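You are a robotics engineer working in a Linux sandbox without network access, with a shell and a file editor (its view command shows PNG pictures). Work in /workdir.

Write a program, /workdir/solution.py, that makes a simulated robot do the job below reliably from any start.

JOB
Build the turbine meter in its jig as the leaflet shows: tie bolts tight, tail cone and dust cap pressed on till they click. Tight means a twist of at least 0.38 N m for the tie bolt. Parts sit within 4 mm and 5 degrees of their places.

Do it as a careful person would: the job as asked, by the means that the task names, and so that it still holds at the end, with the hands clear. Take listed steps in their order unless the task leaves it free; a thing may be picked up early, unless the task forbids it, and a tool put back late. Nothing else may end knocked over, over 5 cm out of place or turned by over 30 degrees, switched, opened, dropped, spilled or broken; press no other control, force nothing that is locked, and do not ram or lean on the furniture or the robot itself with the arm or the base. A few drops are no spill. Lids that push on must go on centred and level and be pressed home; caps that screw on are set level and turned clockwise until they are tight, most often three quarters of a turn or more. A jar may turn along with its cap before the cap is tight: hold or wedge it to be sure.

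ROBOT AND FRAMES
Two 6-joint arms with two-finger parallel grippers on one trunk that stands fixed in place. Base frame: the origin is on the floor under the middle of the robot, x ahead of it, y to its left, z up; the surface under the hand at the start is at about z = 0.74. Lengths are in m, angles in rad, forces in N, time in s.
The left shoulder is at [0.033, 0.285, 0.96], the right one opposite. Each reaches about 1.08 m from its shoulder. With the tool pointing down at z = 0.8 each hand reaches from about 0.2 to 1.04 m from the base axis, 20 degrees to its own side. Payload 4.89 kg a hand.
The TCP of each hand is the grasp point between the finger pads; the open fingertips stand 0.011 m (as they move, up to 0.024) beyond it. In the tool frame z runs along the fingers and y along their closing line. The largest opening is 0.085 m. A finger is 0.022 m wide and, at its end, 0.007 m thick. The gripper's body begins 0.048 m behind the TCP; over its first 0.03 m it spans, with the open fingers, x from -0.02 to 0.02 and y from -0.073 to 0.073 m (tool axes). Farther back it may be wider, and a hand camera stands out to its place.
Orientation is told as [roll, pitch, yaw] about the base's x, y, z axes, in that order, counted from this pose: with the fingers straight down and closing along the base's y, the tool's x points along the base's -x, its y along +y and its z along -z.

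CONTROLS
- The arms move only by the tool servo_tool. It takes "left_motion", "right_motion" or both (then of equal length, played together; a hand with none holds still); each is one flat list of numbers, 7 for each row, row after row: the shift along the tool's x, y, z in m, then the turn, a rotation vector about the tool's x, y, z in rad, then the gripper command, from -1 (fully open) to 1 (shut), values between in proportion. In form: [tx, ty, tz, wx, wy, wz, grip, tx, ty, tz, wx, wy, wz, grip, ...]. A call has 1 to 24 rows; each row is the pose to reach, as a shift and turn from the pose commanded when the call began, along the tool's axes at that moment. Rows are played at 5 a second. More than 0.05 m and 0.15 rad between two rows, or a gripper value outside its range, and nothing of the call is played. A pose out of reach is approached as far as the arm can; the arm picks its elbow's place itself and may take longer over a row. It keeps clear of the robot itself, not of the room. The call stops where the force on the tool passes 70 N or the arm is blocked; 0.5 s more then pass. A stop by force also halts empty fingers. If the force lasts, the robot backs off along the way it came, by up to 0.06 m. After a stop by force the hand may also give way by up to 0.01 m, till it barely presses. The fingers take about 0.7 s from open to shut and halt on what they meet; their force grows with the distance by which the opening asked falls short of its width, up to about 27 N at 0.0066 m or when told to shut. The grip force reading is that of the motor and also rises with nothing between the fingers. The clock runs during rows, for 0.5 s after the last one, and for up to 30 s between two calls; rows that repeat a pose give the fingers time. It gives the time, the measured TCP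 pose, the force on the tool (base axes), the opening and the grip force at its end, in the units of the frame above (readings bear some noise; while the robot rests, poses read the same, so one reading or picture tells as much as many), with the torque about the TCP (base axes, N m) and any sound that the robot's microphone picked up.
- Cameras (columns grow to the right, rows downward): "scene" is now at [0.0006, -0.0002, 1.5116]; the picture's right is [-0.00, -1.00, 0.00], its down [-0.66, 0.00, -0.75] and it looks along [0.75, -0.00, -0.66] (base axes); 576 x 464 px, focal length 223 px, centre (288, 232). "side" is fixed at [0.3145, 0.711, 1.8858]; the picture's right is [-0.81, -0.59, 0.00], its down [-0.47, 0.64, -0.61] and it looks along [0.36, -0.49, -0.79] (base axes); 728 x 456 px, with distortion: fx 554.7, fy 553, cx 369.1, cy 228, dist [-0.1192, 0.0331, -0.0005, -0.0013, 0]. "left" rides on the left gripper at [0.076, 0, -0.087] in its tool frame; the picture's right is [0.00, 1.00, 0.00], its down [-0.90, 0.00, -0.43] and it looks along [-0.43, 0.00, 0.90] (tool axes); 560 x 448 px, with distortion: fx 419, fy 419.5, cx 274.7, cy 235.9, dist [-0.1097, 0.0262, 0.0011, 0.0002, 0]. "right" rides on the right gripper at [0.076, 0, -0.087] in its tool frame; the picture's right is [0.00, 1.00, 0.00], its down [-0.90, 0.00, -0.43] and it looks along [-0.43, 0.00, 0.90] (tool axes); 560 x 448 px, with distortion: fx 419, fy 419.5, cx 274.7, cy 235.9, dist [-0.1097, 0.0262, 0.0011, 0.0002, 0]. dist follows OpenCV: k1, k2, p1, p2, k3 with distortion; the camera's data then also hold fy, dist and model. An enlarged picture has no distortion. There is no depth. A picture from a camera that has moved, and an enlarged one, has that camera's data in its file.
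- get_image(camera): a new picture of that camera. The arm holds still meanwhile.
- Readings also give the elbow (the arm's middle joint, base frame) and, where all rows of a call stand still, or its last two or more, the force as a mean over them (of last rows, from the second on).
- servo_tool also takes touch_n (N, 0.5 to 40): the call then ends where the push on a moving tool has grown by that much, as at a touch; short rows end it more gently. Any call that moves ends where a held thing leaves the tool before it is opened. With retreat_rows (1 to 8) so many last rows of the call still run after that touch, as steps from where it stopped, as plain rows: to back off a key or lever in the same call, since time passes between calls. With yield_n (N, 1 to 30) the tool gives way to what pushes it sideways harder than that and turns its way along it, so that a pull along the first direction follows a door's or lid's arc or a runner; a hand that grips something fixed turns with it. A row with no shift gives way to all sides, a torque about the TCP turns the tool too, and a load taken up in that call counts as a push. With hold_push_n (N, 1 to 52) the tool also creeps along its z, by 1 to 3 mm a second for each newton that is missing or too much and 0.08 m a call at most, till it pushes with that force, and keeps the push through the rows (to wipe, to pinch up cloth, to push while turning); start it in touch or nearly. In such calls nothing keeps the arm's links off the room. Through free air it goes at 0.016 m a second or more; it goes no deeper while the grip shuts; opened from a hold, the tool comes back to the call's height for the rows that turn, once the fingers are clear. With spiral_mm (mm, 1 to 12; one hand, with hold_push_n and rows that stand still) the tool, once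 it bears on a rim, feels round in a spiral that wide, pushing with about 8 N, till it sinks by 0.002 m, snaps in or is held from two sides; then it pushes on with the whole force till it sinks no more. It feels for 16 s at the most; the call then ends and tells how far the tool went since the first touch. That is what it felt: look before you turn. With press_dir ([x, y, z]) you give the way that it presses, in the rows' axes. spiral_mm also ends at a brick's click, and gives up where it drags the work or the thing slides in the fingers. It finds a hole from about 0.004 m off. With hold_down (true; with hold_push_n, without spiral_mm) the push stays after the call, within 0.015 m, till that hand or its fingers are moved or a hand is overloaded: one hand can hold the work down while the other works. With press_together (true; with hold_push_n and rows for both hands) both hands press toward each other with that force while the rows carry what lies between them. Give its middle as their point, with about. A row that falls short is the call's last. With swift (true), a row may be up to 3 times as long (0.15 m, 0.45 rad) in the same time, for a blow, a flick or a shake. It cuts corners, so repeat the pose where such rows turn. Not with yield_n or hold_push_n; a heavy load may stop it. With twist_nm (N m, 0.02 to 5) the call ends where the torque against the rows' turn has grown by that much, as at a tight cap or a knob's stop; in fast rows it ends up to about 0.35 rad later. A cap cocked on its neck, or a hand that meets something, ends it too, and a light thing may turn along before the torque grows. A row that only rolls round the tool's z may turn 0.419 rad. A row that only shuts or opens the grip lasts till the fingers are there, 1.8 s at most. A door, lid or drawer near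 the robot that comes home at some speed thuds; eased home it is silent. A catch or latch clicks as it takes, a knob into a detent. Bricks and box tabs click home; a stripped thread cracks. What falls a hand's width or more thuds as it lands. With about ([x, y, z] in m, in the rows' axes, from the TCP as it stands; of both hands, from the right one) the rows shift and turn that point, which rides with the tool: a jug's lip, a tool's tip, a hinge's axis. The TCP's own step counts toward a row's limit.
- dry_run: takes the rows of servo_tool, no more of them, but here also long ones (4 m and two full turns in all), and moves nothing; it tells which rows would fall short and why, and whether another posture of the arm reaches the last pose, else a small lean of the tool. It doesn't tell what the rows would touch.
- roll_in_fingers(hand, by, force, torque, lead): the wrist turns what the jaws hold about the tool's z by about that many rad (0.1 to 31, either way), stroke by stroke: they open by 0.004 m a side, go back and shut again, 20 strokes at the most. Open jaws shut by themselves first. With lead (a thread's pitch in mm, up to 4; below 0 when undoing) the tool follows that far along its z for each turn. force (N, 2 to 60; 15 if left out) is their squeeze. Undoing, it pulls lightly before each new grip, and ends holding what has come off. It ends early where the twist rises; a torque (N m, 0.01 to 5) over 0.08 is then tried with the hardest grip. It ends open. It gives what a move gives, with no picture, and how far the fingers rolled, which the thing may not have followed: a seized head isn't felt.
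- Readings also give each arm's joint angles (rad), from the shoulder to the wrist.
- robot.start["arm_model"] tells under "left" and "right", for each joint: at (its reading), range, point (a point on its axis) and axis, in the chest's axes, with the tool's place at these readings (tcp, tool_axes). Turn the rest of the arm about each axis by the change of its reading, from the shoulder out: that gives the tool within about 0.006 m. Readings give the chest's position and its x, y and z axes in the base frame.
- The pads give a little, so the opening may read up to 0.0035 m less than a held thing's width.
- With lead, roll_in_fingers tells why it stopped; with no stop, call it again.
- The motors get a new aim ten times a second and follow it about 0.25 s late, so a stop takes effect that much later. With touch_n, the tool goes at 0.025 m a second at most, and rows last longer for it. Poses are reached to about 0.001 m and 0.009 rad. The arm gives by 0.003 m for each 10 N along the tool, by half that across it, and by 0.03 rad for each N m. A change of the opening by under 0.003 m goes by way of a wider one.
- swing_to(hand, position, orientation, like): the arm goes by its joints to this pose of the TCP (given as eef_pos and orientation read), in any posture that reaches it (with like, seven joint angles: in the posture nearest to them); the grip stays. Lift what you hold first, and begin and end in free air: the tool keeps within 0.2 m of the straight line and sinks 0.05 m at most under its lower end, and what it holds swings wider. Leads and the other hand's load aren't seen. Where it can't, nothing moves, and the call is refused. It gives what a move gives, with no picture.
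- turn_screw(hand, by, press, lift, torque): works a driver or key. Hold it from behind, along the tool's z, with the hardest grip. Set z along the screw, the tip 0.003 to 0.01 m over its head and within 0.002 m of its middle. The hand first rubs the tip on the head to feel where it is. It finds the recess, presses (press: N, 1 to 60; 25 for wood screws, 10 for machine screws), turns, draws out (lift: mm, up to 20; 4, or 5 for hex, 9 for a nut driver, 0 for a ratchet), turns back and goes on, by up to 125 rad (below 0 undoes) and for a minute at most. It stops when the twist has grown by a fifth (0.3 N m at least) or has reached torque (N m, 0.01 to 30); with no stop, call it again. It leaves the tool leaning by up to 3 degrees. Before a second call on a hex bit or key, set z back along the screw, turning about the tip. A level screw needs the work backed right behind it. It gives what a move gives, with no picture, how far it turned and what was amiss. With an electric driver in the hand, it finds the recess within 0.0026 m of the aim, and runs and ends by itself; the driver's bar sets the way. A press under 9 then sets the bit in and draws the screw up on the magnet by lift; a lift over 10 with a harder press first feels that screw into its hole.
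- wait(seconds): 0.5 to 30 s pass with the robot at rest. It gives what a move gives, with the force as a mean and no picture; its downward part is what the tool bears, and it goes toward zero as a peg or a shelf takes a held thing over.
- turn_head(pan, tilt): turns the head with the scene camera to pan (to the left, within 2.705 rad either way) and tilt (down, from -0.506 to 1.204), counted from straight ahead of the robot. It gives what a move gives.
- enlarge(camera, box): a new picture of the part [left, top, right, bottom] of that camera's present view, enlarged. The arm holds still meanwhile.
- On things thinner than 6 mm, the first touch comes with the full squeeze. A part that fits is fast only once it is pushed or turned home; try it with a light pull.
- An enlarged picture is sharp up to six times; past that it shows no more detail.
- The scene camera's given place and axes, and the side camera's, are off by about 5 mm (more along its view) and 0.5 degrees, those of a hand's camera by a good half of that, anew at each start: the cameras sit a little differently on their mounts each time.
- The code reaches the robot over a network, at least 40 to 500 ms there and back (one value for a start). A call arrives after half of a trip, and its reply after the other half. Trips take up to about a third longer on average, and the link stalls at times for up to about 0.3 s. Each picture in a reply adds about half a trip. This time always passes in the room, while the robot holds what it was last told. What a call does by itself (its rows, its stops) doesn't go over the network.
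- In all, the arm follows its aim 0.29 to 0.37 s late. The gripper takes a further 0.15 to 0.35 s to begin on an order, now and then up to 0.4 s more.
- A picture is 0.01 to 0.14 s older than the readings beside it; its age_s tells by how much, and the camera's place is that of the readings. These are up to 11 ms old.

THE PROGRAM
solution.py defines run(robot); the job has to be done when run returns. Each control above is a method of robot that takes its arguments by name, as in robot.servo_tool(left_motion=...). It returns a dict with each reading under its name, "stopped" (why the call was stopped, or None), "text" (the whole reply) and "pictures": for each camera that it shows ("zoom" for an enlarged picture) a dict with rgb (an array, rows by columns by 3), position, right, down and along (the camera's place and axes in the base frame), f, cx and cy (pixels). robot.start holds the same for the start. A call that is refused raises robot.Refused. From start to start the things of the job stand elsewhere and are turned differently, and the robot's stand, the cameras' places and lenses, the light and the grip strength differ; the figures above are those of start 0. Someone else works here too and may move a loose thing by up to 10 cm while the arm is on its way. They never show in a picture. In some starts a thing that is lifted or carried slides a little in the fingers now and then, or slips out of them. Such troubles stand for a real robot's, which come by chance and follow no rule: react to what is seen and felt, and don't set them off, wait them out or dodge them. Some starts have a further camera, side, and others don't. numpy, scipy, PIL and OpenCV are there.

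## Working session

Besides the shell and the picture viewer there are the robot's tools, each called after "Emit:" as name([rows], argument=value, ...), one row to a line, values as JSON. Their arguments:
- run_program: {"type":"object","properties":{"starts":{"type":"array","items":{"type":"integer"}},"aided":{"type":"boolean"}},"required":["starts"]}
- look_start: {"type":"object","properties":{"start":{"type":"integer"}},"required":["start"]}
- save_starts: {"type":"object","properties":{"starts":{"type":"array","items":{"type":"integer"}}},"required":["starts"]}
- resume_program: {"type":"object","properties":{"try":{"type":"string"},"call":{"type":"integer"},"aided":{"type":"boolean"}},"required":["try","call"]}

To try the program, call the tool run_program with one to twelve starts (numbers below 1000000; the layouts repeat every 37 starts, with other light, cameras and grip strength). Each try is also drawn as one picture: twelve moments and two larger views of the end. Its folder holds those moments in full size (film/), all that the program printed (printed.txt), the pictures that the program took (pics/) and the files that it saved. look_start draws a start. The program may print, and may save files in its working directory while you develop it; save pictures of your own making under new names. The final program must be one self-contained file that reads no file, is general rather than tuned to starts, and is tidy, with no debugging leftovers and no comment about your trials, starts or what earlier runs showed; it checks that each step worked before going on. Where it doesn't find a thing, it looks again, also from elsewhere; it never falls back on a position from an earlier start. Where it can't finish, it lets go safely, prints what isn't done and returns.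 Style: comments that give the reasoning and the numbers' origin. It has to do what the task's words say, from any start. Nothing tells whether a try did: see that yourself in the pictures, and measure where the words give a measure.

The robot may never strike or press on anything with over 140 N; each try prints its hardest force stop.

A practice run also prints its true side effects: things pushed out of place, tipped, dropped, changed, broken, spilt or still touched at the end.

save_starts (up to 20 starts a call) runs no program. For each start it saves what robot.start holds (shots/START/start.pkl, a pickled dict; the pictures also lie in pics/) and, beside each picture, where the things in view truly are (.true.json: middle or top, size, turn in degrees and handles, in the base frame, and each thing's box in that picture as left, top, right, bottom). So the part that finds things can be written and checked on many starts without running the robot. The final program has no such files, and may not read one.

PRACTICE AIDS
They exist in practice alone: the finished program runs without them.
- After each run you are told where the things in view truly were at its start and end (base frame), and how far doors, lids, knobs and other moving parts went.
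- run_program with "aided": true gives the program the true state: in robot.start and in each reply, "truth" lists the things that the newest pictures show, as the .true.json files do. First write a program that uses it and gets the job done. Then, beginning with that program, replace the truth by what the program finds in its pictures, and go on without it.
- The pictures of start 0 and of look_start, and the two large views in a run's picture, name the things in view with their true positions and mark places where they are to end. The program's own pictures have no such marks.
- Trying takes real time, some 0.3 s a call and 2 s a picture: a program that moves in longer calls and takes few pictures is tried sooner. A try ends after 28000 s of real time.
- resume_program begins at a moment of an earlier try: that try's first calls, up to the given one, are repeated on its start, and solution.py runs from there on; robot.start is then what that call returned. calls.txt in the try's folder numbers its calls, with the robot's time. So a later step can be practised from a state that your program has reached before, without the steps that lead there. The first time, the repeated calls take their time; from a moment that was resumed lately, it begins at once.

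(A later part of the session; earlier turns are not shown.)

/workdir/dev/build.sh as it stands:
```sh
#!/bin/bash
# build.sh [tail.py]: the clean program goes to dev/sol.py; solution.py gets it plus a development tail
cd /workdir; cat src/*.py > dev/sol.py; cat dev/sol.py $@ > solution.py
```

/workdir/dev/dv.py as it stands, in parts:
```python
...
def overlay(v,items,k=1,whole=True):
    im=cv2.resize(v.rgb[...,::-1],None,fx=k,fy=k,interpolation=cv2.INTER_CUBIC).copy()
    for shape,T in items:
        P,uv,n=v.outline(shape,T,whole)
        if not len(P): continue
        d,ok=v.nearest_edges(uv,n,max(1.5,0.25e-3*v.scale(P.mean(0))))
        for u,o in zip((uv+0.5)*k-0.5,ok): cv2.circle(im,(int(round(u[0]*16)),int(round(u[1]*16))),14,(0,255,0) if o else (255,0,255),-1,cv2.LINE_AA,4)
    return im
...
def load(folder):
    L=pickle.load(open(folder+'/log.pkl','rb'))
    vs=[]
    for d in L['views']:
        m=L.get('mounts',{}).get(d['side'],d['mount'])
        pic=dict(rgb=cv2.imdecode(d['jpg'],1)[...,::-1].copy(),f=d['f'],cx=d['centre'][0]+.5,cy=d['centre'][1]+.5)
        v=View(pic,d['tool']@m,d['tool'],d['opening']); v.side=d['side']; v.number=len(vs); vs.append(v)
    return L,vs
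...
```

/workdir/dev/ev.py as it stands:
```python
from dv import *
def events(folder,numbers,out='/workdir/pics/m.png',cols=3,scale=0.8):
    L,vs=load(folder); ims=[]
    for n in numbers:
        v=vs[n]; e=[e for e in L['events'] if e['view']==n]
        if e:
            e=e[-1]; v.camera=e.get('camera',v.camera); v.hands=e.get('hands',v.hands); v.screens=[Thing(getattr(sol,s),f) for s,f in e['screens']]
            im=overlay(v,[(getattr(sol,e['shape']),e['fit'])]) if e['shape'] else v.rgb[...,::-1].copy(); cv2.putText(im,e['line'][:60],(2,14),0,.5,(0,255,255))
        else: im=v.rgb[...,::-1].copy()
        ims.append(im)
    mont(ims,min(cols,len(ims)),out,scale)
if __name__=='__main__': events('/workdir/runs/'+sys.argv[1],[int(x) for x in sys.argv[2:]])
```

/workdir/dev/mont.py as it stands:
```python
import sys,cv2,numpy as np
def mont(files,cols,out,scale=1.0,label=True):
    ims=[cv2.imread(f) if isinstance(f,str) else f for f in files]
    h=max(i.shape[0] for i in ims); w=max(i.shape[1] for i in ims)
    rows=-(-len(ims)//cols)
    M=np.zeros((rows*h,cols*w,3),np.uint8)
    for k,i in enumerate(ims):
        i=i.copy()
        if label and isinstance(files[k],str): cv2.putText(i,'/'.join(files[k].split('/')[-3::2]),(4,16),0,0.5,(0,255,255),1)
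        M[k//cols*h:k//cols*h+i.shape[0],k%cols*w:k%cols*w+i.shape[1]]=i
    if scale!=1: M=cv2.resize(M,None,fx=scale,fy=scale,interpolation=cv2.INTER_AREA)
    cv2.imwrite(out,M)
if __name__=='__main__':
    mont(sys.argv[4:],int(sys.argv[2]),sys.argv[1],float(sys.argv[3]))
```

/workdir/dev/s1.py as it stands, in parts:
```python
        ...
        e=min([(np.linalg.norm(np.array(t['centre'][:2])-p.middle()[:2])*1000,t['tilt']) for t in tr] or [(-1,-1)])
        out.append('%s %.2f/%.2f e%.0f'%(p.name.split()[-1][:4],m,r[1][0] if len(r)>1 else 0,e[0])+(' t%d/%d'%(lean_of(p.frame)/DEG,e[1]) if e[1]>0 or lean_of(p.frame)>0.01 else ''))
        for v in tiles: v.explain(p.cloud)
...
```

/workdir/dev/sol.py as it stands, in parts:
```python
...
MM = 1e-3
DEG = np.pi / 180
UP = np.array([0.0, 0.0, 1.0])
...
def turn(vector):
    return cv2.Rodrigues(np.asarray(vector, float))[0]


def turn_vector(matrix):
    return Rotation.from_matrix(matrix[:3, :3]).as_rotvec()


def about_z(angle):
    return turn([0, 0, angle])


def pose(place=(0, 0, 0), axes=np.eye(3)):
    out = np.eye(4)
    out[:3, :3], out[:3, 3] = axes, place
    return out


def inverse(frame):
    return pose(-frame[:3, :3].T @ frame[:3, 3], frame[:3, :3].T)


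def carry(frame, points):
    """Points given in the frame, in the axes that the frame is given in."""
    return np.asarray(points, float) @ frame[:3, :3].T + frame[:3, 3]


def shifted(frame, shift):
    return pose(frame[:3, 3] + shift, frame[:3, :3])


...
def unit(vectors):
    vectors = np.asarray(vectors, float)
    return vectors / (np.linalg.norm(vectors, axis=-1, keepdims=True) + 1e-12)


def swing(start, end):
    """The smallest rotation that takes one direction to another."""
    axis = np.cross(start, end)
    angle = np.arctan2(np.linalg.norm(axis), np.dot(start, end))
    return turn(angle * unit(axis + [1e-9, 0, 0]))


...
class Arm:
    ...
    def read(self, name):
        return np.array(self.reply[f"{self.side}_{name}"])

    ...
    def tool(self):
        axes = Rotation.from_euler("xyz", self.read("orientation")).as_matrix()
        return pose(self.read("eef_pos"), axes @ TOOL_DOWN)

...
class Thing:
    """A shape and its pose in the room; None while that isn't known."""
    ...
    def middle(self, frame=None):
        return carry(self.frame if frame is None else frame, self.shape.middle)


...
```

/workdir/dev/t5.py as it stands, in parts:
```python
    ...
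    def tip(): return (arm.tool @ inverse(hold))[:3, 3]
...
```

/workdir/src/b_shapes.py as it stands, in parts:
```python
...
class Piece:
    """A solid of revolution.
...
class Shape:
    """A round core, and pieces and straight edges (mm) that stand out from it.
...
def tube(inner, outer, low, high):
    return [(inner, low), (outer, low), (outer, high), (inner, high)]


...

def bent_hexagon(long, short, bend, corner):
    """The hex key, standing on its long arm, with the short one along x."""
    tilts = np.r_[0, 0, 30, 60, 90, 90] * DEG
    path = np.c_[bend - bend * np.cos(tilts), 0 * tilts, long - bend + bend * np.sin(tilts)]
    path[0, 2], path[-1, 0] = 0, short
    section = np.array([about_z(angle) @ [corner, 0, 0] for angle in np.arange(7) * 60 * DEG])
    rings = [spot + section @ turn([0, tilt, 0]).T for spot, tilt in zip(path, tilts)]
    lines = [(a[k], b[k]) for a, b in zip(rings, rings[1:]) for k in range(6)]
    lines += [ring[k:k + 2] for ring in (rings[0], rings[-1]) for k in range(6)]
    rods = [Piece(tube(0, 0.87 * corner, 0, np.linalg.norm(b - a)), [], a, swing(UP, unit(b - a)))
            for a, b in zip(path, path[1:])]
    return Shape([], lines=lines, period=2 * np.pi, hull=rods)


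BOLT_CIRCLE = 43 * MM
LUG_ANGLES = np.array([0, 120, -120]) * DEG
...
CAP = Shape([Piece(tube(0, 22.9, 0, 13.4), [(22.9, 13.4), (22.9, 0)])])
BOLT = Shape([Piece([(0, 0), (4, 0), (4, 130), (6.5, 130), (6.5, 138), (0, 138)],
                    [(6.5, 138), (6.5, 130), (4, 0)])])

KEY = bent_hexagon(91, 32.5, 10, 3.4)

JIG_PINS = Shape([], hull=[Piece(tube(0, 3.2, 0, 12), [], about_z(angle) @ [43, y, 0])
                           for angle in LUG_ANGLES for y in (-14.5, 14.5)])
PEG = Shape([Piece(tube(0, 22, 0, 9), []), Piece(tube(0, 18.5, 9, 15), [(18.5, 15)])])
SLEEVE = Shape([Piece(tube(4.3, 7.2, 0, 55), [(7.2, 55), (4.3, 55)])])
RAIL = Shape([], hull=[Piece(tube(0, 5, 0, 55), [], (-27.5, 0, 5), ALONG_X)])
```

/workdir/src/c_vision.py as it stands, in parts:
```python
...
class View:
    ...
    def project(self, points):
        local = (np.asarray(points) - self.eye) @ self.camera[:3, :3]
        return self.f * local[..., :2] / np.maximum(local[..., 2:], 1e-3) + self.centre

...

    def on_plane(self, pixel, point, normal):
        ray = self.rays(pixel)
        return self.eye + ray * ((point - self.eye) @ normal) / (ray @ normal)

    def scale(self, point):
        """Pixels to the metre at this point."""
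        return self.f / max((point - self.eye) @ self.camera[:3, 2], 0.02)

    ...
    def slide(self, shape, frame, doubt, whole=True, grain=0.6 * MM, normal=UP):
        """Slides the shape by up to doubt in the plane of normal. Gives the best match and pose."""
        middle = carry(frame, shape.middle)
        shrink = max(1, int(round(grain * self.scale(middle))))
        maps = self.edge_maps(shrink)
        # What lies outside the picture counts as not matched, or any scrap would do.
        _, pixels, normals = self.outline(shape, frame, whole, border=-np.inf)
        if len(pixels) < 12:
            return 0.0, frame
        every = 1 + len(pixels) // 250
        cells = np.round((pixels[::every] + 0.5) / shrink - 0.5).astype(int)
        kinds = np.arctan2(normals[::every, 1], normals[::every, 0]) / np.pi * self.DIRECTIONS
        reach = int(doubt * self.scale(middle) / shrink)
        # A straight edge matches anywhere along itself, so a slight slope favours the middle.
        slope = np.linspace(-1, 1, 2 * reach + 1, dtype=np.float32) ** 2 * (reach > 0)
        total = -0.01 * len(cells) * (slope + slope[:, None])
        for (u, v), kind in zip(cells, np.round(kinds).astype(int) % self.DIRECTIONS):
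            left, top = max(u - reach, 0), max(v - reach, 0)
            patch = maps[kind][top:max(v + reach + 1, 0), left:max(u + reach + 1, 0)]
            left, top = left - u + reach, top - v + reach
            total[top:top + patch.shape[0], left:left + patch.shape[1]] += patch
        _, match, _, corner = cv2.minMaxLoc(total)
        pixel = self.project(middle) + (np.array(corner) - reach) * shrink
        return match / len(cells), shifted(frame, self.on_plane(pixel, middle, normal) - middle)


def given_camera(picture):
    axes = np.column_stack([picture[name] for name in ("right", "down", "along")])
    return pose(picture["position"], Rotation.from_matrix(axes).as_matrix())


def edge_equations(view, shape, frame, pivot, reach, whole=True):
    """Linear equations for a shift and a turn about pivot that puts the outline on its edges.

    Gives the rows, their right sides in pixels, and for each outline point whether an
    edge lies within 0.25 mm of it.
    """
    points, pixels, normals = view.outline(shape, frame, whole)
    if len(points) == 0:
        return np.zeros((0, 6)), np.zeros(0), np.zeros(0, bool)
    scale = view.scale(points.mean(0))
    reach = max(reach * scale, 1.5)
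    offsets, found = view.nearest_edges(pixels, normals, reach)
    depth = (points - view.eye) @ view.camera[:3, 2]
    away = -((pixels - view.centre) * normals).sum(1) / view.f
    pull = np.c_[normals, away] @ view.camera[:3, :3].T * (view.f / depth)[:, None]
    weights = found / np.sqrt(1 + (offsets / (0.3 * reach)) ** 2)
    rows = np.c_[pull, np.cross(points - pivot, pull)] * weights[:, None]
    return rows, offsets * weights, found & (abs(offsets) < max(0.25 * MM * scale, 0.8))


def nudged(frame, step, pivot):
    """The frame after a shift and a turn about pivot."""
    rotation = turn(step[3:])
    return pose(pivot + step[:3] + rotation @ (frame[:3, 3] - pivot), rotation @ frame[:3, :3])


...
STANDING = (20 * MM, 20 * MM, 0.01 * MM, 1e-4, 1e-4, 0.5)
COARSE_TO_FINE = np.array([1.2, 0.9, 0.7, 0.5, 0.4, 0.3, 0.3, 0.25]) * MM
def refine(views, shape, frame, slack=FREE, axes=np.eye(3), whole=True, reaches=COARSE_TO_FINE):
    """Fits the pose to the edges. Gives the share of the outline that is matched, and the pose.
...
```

View /workdir/pics/m.png

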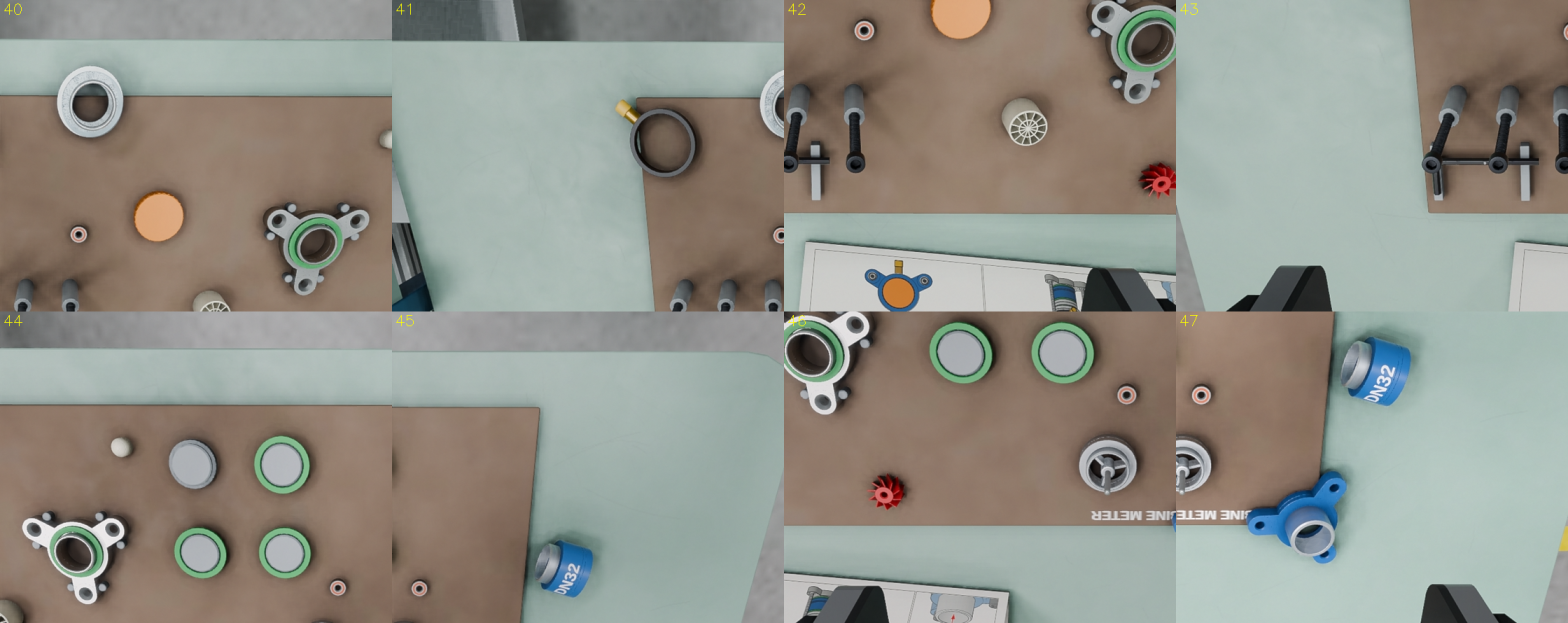

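```bash
cd /workdir; cp -r src dev/src_015; python3 - <<'E'
import re
p='src/c_vision.py'; s=open(p).read()
old=s[s.index("        reach = int(doubt * self.scale(middle) / shrink)\n"):s.index("def given_camera")]
new='''        reach = int(doubt * self.scale(middle) / shrink)
        steps = np.arange(-reach, reach + 1) * shrink
        spots = self.project(middle) + np.stack(np.meshgrid(steps, steps), -1)
        shifts = self.on_plane(spots, middle, normal) - middle
        # A straight edge matches anywhere along itself, so a slight slope favours the middle.
        # It steepens beyond doubt, which a glancing view of the plane soon reaches.
        far = (shifts ** 2).sum(-1) / doubt ** 2
        total = (-len(cells) * (0.01 * far + np.maximum(far - 2, 0))).astype(np.float32)
        for (u, v), kind in zip(cells, np.round(kinds).astype(int) % self.DIRECTIONS):
            left, top = max(u - reach, 0), max(v - reach, 0)
            patch = maps[kind][top:max(v + reach + 1, 0), left:max(u + reach + 1, 0)]
            left, top = left - u + reach, top - v + reach
            total[top:top + patch.shape[0], left:left + patch.shape[1]] += patch
        _, match, _, (column, row) = cv2.minMaxLoc(total)
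        return match / len(cells), shifted(frame, shifts[row, column])


'''
s=s.replace(old,new)
s=s.replace('''    def on_plane(self, pixel, point, normal):
        ray = self.rays(pixel)
        return self.eye + ray * ((point - self.eye) @ normal) / (ray @ normal)
''','''    def on_plane(self, pixels, point, normal):
        rays = self.rays(pixels)
        return self.eye + rays * ((point - self.eye) @ normal) / (rays @ normal)[..., None]
''')
open(p,'w').write(s)
p='src/b_shapes.py'; s=open(p).read()
s=s.replace("tube(4.3, 7.2, 0, 55), [(7.2, 55), (4.3, 55)]","tube(4.3, 7.9, 0, 55), [(7.9, 55), (4.3, 55)]")
open(p,'w').write(s)
E
dev/build.sh; cd dev; grep -h -E "hold2|hold tie|hold hex" ../runs/015_start{1,2,4,5,9,10}/notes.txt | cut -c1-100 | grep -v hold2 | head -40; python3 ev.py 015_start4 $(grep -h -E "hold2|hold tie" ../runs/015_start4/notes.txt | sed 's/.*#//' | head -6)
```

```text
  128 hold tie bolt 0.51 [-0.91 -0.46 -2.29] [0.02 0.04 -0.19] #18
  185 hold tie bolt 0.48 [-1.97 -0.07 0.38] [0.02 -0.66 -0.26] #22
  232 hold tie bolt 0.48 [-0.59 -0.26 -1.14] [0.03 -0.29 -0.28] #26
  281 hold hex key 0.33 [0.17 0.07 0.87] [0.04 -0.51 0.49] #30
  690 hold tie bolt 0.42 [-0.83 0.27 -0.22] [-0.09 -0.12 0.31] #61
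  753 hold tie bolt 0.47 [-0.03 -0.47 -1.27] [0.09 -0.23 0.01] #65
  822 hold tie bolt 0.36 [-0.37 -0.51 6.34] [0.22 0.11 -0.00] #69
  644 hold tie bolt 0.46 [-1.19 0.60 0.00] [-0.11 -0.28 0.78] #60
  712 hold tie bolt 0.57 [-0.43 0.73 -0.24] [-0.06 -0.11 0.43] #64
  773 hold tie bolt 0.48 [-0.68 0.21 -0.57] [-0.11 -0.22 0.37] #68
  662 hold tie bolt 0.48 [0.83 0.08 3.36] [-0.02 0.06 0.12] #61
  720 hold tie bolt 0.51 [1.74 -0.11 3.99] [0.01 -0.06 -0.06] #65
  739 hold tie bolt 0.31 [-0.12 0.01 -0.65] [-0.01 0.18 0.10] #67
  743 hold tie bolt 0.63 [-0.16 0.60 -1.67] [-0.12 -0.27 0.85] #70
  802 hold tie bolt 0.49 [-0.20 -0.11 -1.86] [-0.01 -0.26 0.07] #74
  873 hold tie bolt 0.47 [0.04 0.38 -1.17] [-0.13 0.20 0.47] #78
  119 hold tie bolt 0.33 [-0.61 -0.32 -0.02] [0.01 -0.36 -0.12] #18
```

View /workdir/pics/m.png

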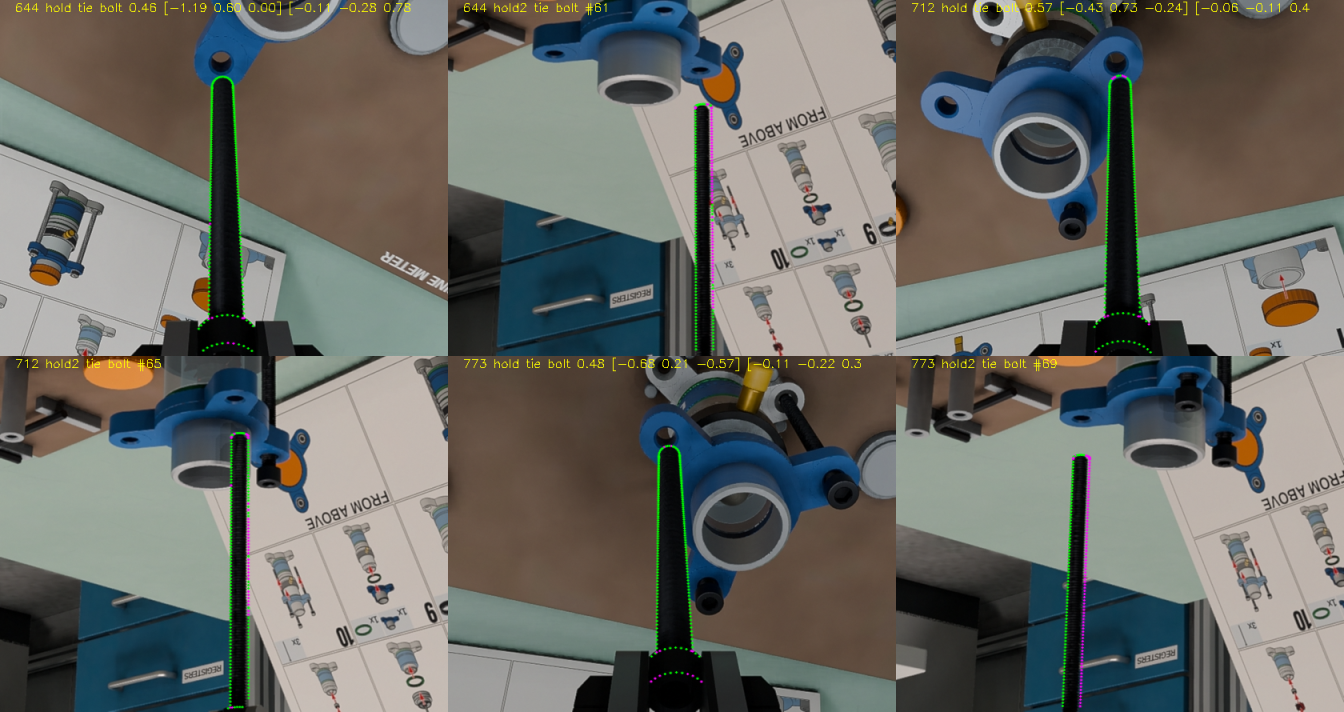

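```bash
cd /workdir/dev; export OMP_NUM_THREADS=1 OPENBLAS_NUM_THREADS=1; cat > u2.py <<'E'
from dv import *
def pairs(folder):
    L,vs=load(folder)
    for a,b in zip(L['events'],L['events'][1:]):
        if a['what']=='hold' and b['what']=='hold2':
            out=[]
            for e in (a,b):
                v=vs[e['view']]; v.camera=e['camera']; v.hands=e['hands']; v.screens=[Thing(getattr(sol,s),f) for s,f in e['screens']]; out.append(v)
            yield a,out
if __name__=='__main__':
  for s in (2,4,5,9,10):
    for e,views in pairs('/workdir/runs/015_start%d'%s):
        if e['shape']!='BOLT': continue
        row=[]
        for r in (3.5,3.6,3.7,3.8,3.9,4.0):
            B=Shape([Piece([(0, 0), (r, 0), (r, 130), (6.5, 130), (6.5, 138), (0, 138)],[(6.5, 138), (6.5, 130), (r, 0)])])
            m,f=refine(views,B,e['fit'],(5*MM,5*MM,0.5*MM,0.02,0.1,0.1),views[0].tool[:3,:3])
            row.append('%.2f/%.2f'%tuple(edge_equations(v,B,f,f[:3,3],0.25*MM)[2].mean() for v in views))
        print(s,' '.join(row))
E
python3 u2.py
```

```text
2 0.31/0.83 0.50/0.67 0.89/0.46 0.93/0.44 0.92/0.44 0.91/0.44
2 0.53/0.78 0.47/0.67 0.45/0.53 0.86/0.47 0.85/0.48 0.82/0.47
2 0.64/0.53 0.62/0.48 0.58/0.42 0.73/0.43 0.75/0.41 0.74/0.44
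4 0.31/0.80 0.45/0.50 0.87/0.44 0.87/0.50 0.89/0.51 0.91/0.46
4 0.60/0.85 0.57/0.65 0.80/0.54 0.82/0.44 0.85/0.55 0.85/0.57
4 0.81/0.80 0.50/0.60 0.89/0.46 0.88/0.47 0.88/0.48 0.86/0.48
5 0.68/0.84 0.65/0.83 0.56/0.76 0.78/0.57 0.79/0.50 0.78/0.48
5 0.53/0.74 0.46/0.81 0.54/0.77 0.76/0.67 0.78/0.54 0.73/0.47
5 0.55/0.87 0.54/0.78 0.73/0.89 0.77/0.75 0.77/0.70 0.71/0.31
9 0.34/0.89 0.49/0.83 0.95/0.71 0.97/0.50 0.97/0.52 0.76/0.64
9 0.56/0.84 0.56/0.90 0.99/0.90 0.97/0.80 0.97/0.71 0.76/0.60
9 0.56/0.91 0.54/0.81 0.69/0.71 0.93/0.57 0.95/0.48 0.94/0.48
10 0.85/0.90 0.79/0.90 0.58/0.90 0.94/0.66 0.97/0.48 0.97/0.33
```

```bash
cd /workdir; python3 - <<'E'
p='src/b_shapes.py'; s=open(p).read()
s=s.replace('''BOLT = Shape([Piece([(0, 0), (4, 0), (4, 130), (6.5, 130), (6.5, 138), (0, 138)],
                    [(6.5, 138), (6.5, 130), (4, 0)])])

''','''# An M8 thread looks 7.1 to 7.7 mm thick, depending on the angle of view.
BOLT = Shape([Piece([(0, 0), (3.75, 0), (3.75, 130), (6.5, 130), (6.5, 138), (0, 138)],
                    [(6.5, 138), (6.5, 130), (3.75, 0)])])
''')
open(p,'w').write(s)
p='src/c_vision.py'; s=open(p).read()
s=s.replace('''    edge lies within 0.25 mm of it.''','''    edge lies within reach of it.''')
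s=s.replace('''    scale = view.scale(points.mean(0))
    reach = max(reach * scale, 1.5)
''','''    near = reach * view.scale(points.mean(0))
    reach = max(near, 1.5)
''')
s=s.replace("found & (abs(offsets) < max(0.25 * MM * scale, 0.8))","found & (abs(offsets) < max(near, 0.8))")
open(p,'w').write(s)
E
dev/build.sh; cd dev; export OMP_NUM_THREADS=1 OPENBLAS_NUM_THREADS=1; cat > u3.py <<'E'
from u2 import *
ROD=np.array([1.5,1.2,0.9,0.7,0.5,0.45])*MM
def fit_rod(own,side,shape,guess,pads):
    axes=own.tool[:3,:3]
    def swung(angle): return nudged(guess,np.r_[0,0,0,axes[:,1]*angle*DEG],pads)
    m1,frame=max((side.slide(shape,swung(a),4*MM,grain=0.3*MM,normal=axes[:,1]) for a in range(-24,25)),key=lambda t:t[0])
    frame=refine([own,side],shape,frame,(3*MM,1.5*MM,3*MM,0.02,0.1,0.1),axes,reaches=ROD[:3])[1]
    along=frame[:3,2]; frame=shifted(frame,along*((guess-frame)[:3,3]@along))
    trials=[(own.slide(shape,shifted(frame,-along*s*MM),0.3*MM,grain=0.3*MM)[0]+side.slide(shape,shifted(frame,-along*s*MM),0.3*MM,grain=0.3*MM,normal=axes[:,1])[0],s) for s in np.arange(-2,8.1,0.5)]
    s=max(trials)[1]
    m,frame=refine([own,side],shape,shifted(frame,-along*s*MM),(3*MM,1.5*MM,1*MM,0.02,0.1,0.1),axes,reaches=ROD)
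    return m1,s,m,frame,[int(t[0]*50) for t in trials[::2]]
for s in (1,2,4,5,9,10,0):
    for e,views in pairs('/workdir/runs/015_start%d'%s):
        shape=getattr(sol,e['shape']); own=views[0]; axes=own.tool[:3,:3]
        d=[np.array([float(x) for x in t.split(']')[0].split()]) for t in e['line'].split('[')[1:3]]
        R=turn(axes@d[1]*DEG); guess=pose(e['fit'][:3,3]-axes@d[0]*MM,R.T@e['fit'][:3,:3])
        m1,sl,m,f,tr=fit_rod(own,views[1],shape,guess,carry(own.tool,(0,0,0.024)))
        print(s,e['shape'],'%.2f %.1f %.2f'%(m1,sl,m),axes.T@(f-guess)[:3,3]/MM,np.round(axes.T@turn_vector(f@inverse(guess))/DEG,1)[1],'sin %.2f'%abs(axes[:,1]@unit(views[1].eye-f[:3,3])),tr if shape is BOLT else '')
E
python3 u3.py
```

```text
1 BOLT 0.76 -1.5 0.93 [-0.29 -0.43 -1.08] -0.1 sin 0.74 [73, 74, 71, 68, 68, 67, 66, 65, 63, 63, 62]
1 BOLT 0.71 -1.5 0.89 [-2.19 -0.1  -0.5 ] -0.7 sin 0.82 [77, 77, 74, 72, 70, 69, 67, 65, 65, 65, 63]
1 BOLT 0.74 -1.5 0.87 [-0.32 -0.39 -1.11] 0.1 sin 0.79 [75, 74, 71, 69, 67, 66, 64, 63, 61, 62, 59]
1 KEY 0.56 0.5 0.61 [0.14 0.13 0.88] -0.6 sin 0.79 
2 BOLT 0.57 -1.0 0.61 [-0.3   0.3  -1.31] -0.4 sin 0.85 [60, 62, 58, 55, 53, 53, 52, 51, 51, 52, 51]
2 BOLT 0.57 0.0 0.56 [-0.23 -0.42  0.37] -0.1 sin 0.56 [55, 58, 59, 57, 54, 53, 53, 51, 51, 52, 52]
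2 BOLT 0.56 -1.0 0.56 [ 0.27 -0.48 -1.3 ] -0.3 sin 0.89 [60, 61, 59, 54, 52, 52, 50, 50, 50, 50, 49]
4 BOLT 0.58 -1.0 0.71 [-0.88  0.63 -1.16] -0.6 sin 0.90 [61, 62, 59, 57, 54, 53, 53, 52, 51, 52, 50]
4 BOLT 0.63 -2.0 0.70 [-0.7   0.79 -2.82] -1.0 sin 0.45 [63, 61, 59, 58, 58, 57, 57, 56, 56, 55, 55]
4 BOLT 0.56 -1.0 0.56 [-0.38  0.27 -1.66] -0.6 sin 0.84 [60, 61, 59, 55, 55, 54, 53, 53, 53, 53, 51]
5 BOLT 0.65 -0.5 0.78 [-0.12  0.1  -0.59] -0.2 sin 0.89 [60, 60, 60, 56, 53, 52, 51, 50, 50, 50, 50]
5 BOLT 0.57 -1.5 0.89 [ 0.19 -0.13 -1.18] 0.1 sin 0.89 [61, 61, 58, 56, 55, 54, 53, 52, 51, 52, 50]
5 BOLT 0.53 -2.0 0.82 [-0.55 -0.03 -2.3 ] 0.0 sin 0.64 [55, 54, 53, 53, 52, 52, 50, 49, 49, 47, 46]
9 BOLT 0.55 -2.0 0.72 [-0.08  0.6  -1.3 ] -0.1 sin 0.89 [63, 62, 59, 58, 55, 54, 53, 53, 54, 52, 51]
9 BOLT 0.57 -1.5 0.91 [ 0.11 -0.15 -1.86] -0.1 sin 0.44 [62, 62, 60, 58, 56, 55, 55, 54, 53, 53, 52]
9 BOLT 0.54 -2.0 0.79 [ 0.31  0.44 -2.41] -0.1 sin 0.83 [63, 61, 57, 55, 54, 53, 53, 52, 53, 50, 50]
10 BOLT 0.75 -0.5 0.87 [-0.25 -0.37 -0.  ] -0.1 sin 0.82 [65, 66, 66, 62, 59, 58, 57, 56, 55, 54, 54]
0 BOLT 0.66 -0.5 0.91 [-0.04 -0.27 -0.57] 0.3 sin 0.79 [69, 70, 68, 65, 62, 60, 60, 58, 58, 57, 56]
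0 BOLT 0.80 0.0 0.95 [ 1.17  0.04 -0.61] 0.9 sin 0.79 [70, 72, 73, 72, 71, 67, 66, 64, 62, 61, 60]
0 BOLT 0.68 -0.5 0.93 [-0.04  0.55 -0.42] 0.3 sin 0.82 [69, 69, 69, 64, 62, 60, 59, 57, 56, 56, 56]
0 KEY 0.57 0.0 0.87 [ 0.67 -0.24 -0.85] -0.3 sin 0.83 
0 KEY 0.58 0.5 0.86 [-0.38  0.17  1.81] 0.1 sin 0.83 
0 KEY 0.60 0.0 0.86 [-0.49 -0.07  1.07] -1.1 sin 0.83 
0 KEY 0.70 -1.0 0.70 [-2.32  0.5   0.11] -0.6 sin 0.15 
0 KEY 0.75 -1.0 0.80 [ 1.86 -0.26 -2.61] 1.2 sin 0.89 
0 KEY 0.77 2.0 0.72 [1.05 0.   1.57] -0.1 sin 0.67 
0 KEY 0.79 0.0 0.76 [ 0.36 -0.   -0.21] -0.3 sin 0.66 
0 KEY 0.77 0.5 0.72 [0.16 0.02 0.23] -0.2 sin 0.67 
0 KEY 0.77 0.5 0.72 [ 0.43 -0.07 -0.07] -0.2 sin 0.67 
0 KEY 0.75 0.5 0.70 [0.51 0.07 0.04] 0.3 sin 0.67 
0 KEY 0.75 -0.5 0.69 [-0.01  0.04 -0.37] -0.2 sin 0.66 
0 KEY 0.74 -1.5 0.71 [-0.15  0.07 -1.3 ] 0.2 sin 0.67 
0 KEY 0.70 -1.5 0.69 [ 0.05  0.04 -1.76] 0.3 sin 0.67 
0 KEY 0.72 -1.0 0.67 [ 0.16 -0.04 -2.19] 0.2 sin 0.66 
0 KEY 0.51 -2.0 0.77 [-2.6   0.28 -2.26] 0.1 sin 0.44 
0 KEY 0.58 -0.5 0.86 [ 2.48  0.03 -2.08] 0.2 sin 0.44 
0 KEY 0.58 1.5 0.85 [-2.33 -0.02  3.01] -0.0 sin 0.44 
0 KEY 0.54 -1.0 0.84 [ 2.   -0.06 -2.09] 0.0 sin 0.44 
```

```bash
cd /workdir/dev; cat > u4.py <<'E'
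from dv import *
L,vs=load('/workdir/runs/015_start0')
ims=[]
for n in (43,44,45):
    im=vs[n].rgb[...,::-1].astype(float); ims.append((255*(im/255)**0.5).astype(np.uint8)[40:400,80:480].copy())
mont(ims,3,'/workdir/pics/m.png',1.0)
E
python3 u4.py; grep -h -E "check (tie|hex)|lowered|thread" ../runs/015_start4/notes.txt | tail -9 | cut -c1-130;  grep -h -E "check hex|locate hex" ../runs/015_start0/notes.txt | cut -c1-130
```

```text
  570 lowered [-0.02 0.31 -0.40] [-0.30 -0.70 4.40] 
  610 lowered [0.20 -0.29 0.00] [-0.20 0.50 2.30] 
  688 lowered [0.78 0.69 0.72] [0.30 2.00 4.40] 
  689 thread 0.72 [0.00 0.00 -0.20]
  693 check tie bolt 0.59 [0.41 0.15 -1.11] 0.76 [43.53 0.20 13.00] -0.00 #62
  751 lowered [-0.21 0.32 0.84] [0.00 0.70 0.50] stopped in row 19 (right hand): the force on the tool changed by as much as was a
  755 check tie bolt 0.89 [0.63 0.18 -1.49] 0.53 [-21.26 37.54 13.00] -0.00 #66
  814 lowered [-0.45 0.61 1.36] [-0.40 0.00 0.90] stopped in row 19 (right hand): the force on the tool changed by as much as was 
  818 check tie bolt 0.89 [0.38 -0.15 -1.94] 0.36 [-21.95 -37.62 13.00] 0.00 #70
  258 locate hex key 0.77 (893.1 -300.9 760.8 l89.8 y180) 0.00 90.25 0.00 #29
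  346 check hex key 0.85 [3.23 -0.16 0.74] 1.09 [48.56 -280.47 0.00] -1.19 #36
  352 locate hex key 0.60 (831.6 -325.9 747.6 l1.7 y89) 0.00 1.66 0.00 #37
 1070 check hex key 0.71 [0.38 -1.40 -0.19] 0.42 [50.18 -281.10 -0.00] -0.42 #83
 1077 locate hex key 0.24 (827.0 -325.1 747.6 l0.4 y61) 0.00 0.42 0.00 #84
```

View /workdir/pics/m.png

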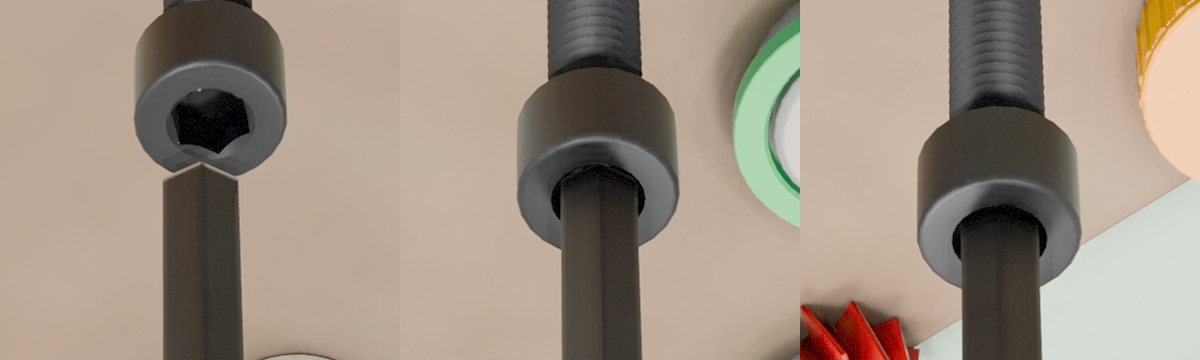

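```bash
cd /workdir; python3 - <<'E'
p='src/b_shapes.py'; s=open(p).read()
old=s[s.index("def bent_hexagon"):s.index("BOLT_CIRCLE = ")]
new='''def hexagon(corner):
    return np.array([about_z(angle) @ [corner, 0, 0] for angle in np.arange(7) * 60 * DEG])


def bent_hexagon(long, short, bend, corner):
    """The hex key, standing on its long arm, with the short one along x."""
    tilts = np.r_[0, 0, 30, 60, 90, 90] * DEG
    path = np.c_[bend - bend * np.cos(tilts), 0 * tilts, long - bend + bend * np.sin(tilts)]
    path[0, 2], path[-1, 0] = 0, short
    rings = [spot + hexagon(corner) @ turn([0, tilt, 0]).T for spot, tilt in zip(path, tilts)]
    lines = [(a[k], b[k]) for a, b in zip(rings, rings[1:]) for k in range(6)]
    lines += [ring[k:k + 2] for ring in (rings[0], rings[-1]) for k in range(6)]
    rods = [Piece(tube(0, 0.87 * corner, 0, np.linalg.norm(b - a)), [], a, swing(UP, unit(b - a)))
            for a, b in zip(path, path[1:])]
    return Shape([], lines=lines, period=2 * np.pi, hull=rods)


def hexagon_end(corner, length):
    """The key's tip. Its end face is dotted densely, since that alone fixes it lengthwise."""
    ring = hexagon(corner)
    dots = np.vstack([np.linspace(a, b, 7, False) for a, b in zip(ring, ring[1:])] + [ring[:1]])
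    lines = [(spot, spot + length * UP) for spot in ring[:6]] + list(zip(dots, dots[1:]))
    return Shape([], lines=lines, period=2 * np.pi,
                 hull=[Piece(tube(0, 0.87 * corner, 0, length), [])])


'''
s=s.replace(old,new)
old=s[s.index("BOLT = Shape"):s.index("JIG_PINS")]
new='''BOLT = Shape([Piece([(0, 0), (2.8, 0), (3.75, 1), (3.75, 130), (6.5, 130), (6.5, 137.3),
                     (5.8, 138), (0, 138)], [(6.5, 130), (6.5, 137.3)])])
BOLT_HEAD = Shape([Piece([(0, 0), (6.5, 0), (6.5, 7.3), (5.8, 8), (4.15, 8), (0, 6)],
                         [(6.5, 0), (4.15, 8)])])
KEY = bent_hexagon(91, 32.5, 10, 3.4)
KEY_TIP = hexagon_end(3.4, 12)

'''
s=s.replace(old,new)
open(p,'w').write(s)
E
dev/build.sh; cd dev; export OMP_NUM_THREADS=1 OPENBLAS_NUM_THREADS=1; cat > u5.py <<'E'
from dv import *
L,vs=load('/workdir/runs/015_start0')
E={e['view']:e for e in L['events'] if e['what']=='tip'}
h=[e for e in L['events'] if e['what']=='head'][0]
f0=shifted(h['fit'],UP*0.13); views=[vs[40],vs[43]]
for r in (3.7,3.85,4.0,4.15,4.3):
    H=Shape([Piece([(0, 0), (6.5, 0), (6.5, 7.3), (5.8, 8), (r, 8), (0, 6)],[(6.5, 0), (r, 8)])])
    m,f=refine(views,H,f0,(2*MM,2*MM,2*MM,1e-4,1e-4,1e-4),reaches=np.r_[COARSE_TO_FINE,0.15*MM]); print(r,'%.2f'%m,(inverse(L['board'])@f)[:3,3]/MM)
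m,f=refine(views,BOLT_HEAD,f0,(2*MM,2*MM,2*MM,1e-4,1e-4,1e-4))
ims=[]
for n in sorted(E):
    v=vs[n]
    m1,k=v.slide(KEY_TIP,E[n]['fit'],4*MM,grain=0.2*MM); m2,k=refine([v],KEY_TIP,k,STANDING[:3]+(1e-4,)*3)
    tr=max((v.slide(BOLT_HEAD,shifted(f,UP*z*MM),0.2*MM,grain=0.2*MM)[0],z) for z in np.arange(-9,2,0.25))
    m3,g=refine([v],BOLT_HEAD,shifted(f,UP*tr[1]*MM),(0.1*MM,0.1*MM,2*MM,1e-4,1e-4,1e-4))
    print(n,'tip %.2f %.2f'%(m1,m2),(k-E[n]['fit'])[:3,3]/MM,'head %.2f %.2f'%(tr[0],m3),(inverse(L['board'])@g)[:3,3]/MM)
    if n in (40,43,59,71):
        v.rgb=(255*(v.rgb/255)**0.5).astype(np.uint8); ims.append(overlay(v,[(KEY_TIP,k),(BOLT_HEAD,g)])[:,130:430].copy())
mont(ims,4,'/workdir/pics/m.png',1.0)
E
python3 u5.py
```

```text
3.7 0.55 [ 42.69   0.03 142.35]
3.85 0.59 [ 42.69   0.02 142.31]
4.0 0.54 [ 42.63   0.08 142.23]
4.15 0.45 [ 42.63   0.09 142.21]
4.3 0.43 [ 42.63   0.08 142.19]
40 tip 0.69 0.95 [-0.    0.02  0.  ] head 0.40 0.68 [ 42.65   0.1  142.82]
43 tip 0.64 0.98 [-0.03  0.01 -0.  ] head 0.41 0.54 [ 42.61   0.09 141.95]
48 tip 0.55 0.96 [-0.01 -0.    0.  ] head 0.40 0.59 [ 42.76   0.08 142.47]
53 tip 0.64 0.93 [-0.02 -0.    0.  ] head 0.27 0.61 [ 42.98   0.06 141.61]
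56 tip 0.64 0.91 [-0.02 -0.   -0.  ] head 0.16 0.31 [ 42.58   0.1  137.05]
59 tip 0.64 0.95 [-0.01 -0.    0.  ] head 0.15 0.34 [ 42.54   0.1  136.23]
62 tip 0.70 0.96 [-0.02  0.01  0.  ] head 0.18 0.35 [ 42.64   0.09 135.12]
65 tip 0.61 0.96 [-0.02  0.01  0.  ] head 0.16 0.33 [ 42.62   0.09 134.57]
68 tip 0.64 0.98 [-0.    0.01  0.  ] head 0.15 0.47 [ 42.92   0.07 136.42]
71 tip 0.63 1.00 [0.08 1.75 0.  ] head 0.15 0.38 [ 42.61   0.09 133.42]
74 tip 0.58 0.93 [0.11 2.36 0.  ] head 0.15 0.36 [ 42.55   0.1  133.3 ]
```

View /workdir/pics/m.png

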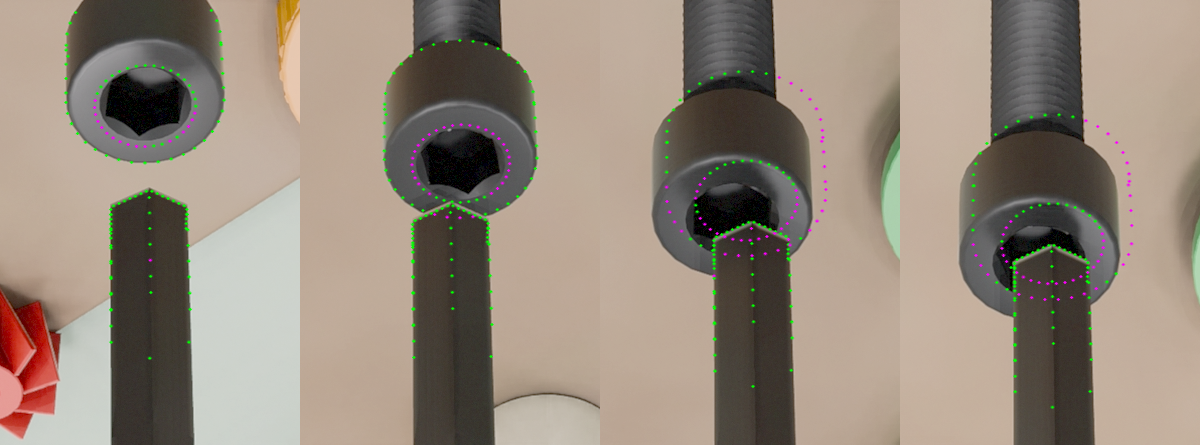

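```bash
cd /workdir/dev; cat > u6.py <<'E'
from dv import *
L=pickle.load(open('/workdir/runs/015_start4/log.pkl','rb')); t=0
for m in L['moves']:
    if 636<m['clock']<700: print('%.1f %s'%(m['clock']-t,m['side'][0]),np.round(m['tool'][:3,3]*1000,1),(m['stopped'] or '')[:20],[l[:90] for l in m['text'].splitlines() if 'joints allow' in l][:1])
    t=m['clock']
E
python3 u6.py; sed -n 1,3p ../runs/015_start4/calls.txt | cut -c1-150
```

```text
1.3 r [ 883.7 -231.8  903.9]  ["right joints allow a turn about the tool's z of: [3.491, -2.443]"]
2.3 r [ 883.4 -231.   969.1]  ["right joints allow a turn about the tool's z of: [3.491, -2.443]"]
3.0 r [ 877.1    4.7 1059.2]  ["right joints allow a turn about the tool's z of: [3.142, -2.793]"]
2.9 l [ 451.5  400.9 1151.2]  ["left joints allow a turn about the tool's z of: [1.396, -4.538]"]
31.7 r [ 876.3    3.7 1047.9]  ["right joints allow a turn about the tool's z of: [3.142, -2.793]"]
1.3 r [ 876.3    3.9 1042.5]  ["right joints allow a turn about the tool's z of: [3.142, -2.793]"]
5.6 r [876.9   3.6 968.9]  ["right joints allow a turn about the tool's z of: [3.142, -2.793]"]
4.5 r [876.6   3.9 917.3]  ["right joints allow a turn about the tool's z of: [3.142, -2.793]"]
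1.2 r [876.6   3.9 917.3] stopped in row 3 (ri ["right joints allow a turn about the tool's z of: [3.142, -2.793]"]
1.2 r [876.6   3.9 917.3]  ["right joints allow a turn about the tool's z of: [3.142, -2.793]"]
1.3 r [876.5   4.  917.4]  ["right joints allow a turn about the tool's z of: [3.142, -2.793]"]
1.8 r [875.7   4.  957.9]  ["right joints allow a turn about the tool's z of: [3.142, -2.793]"]
5.9 r [ 881.2 -276.6  970.1]  ["right joints allow a turn about the tool's z of: [2.967, -2.967]"]
1 4.8 s servo_tool
2 8.3 s servo_tool
3 8.4 s enlarge
```

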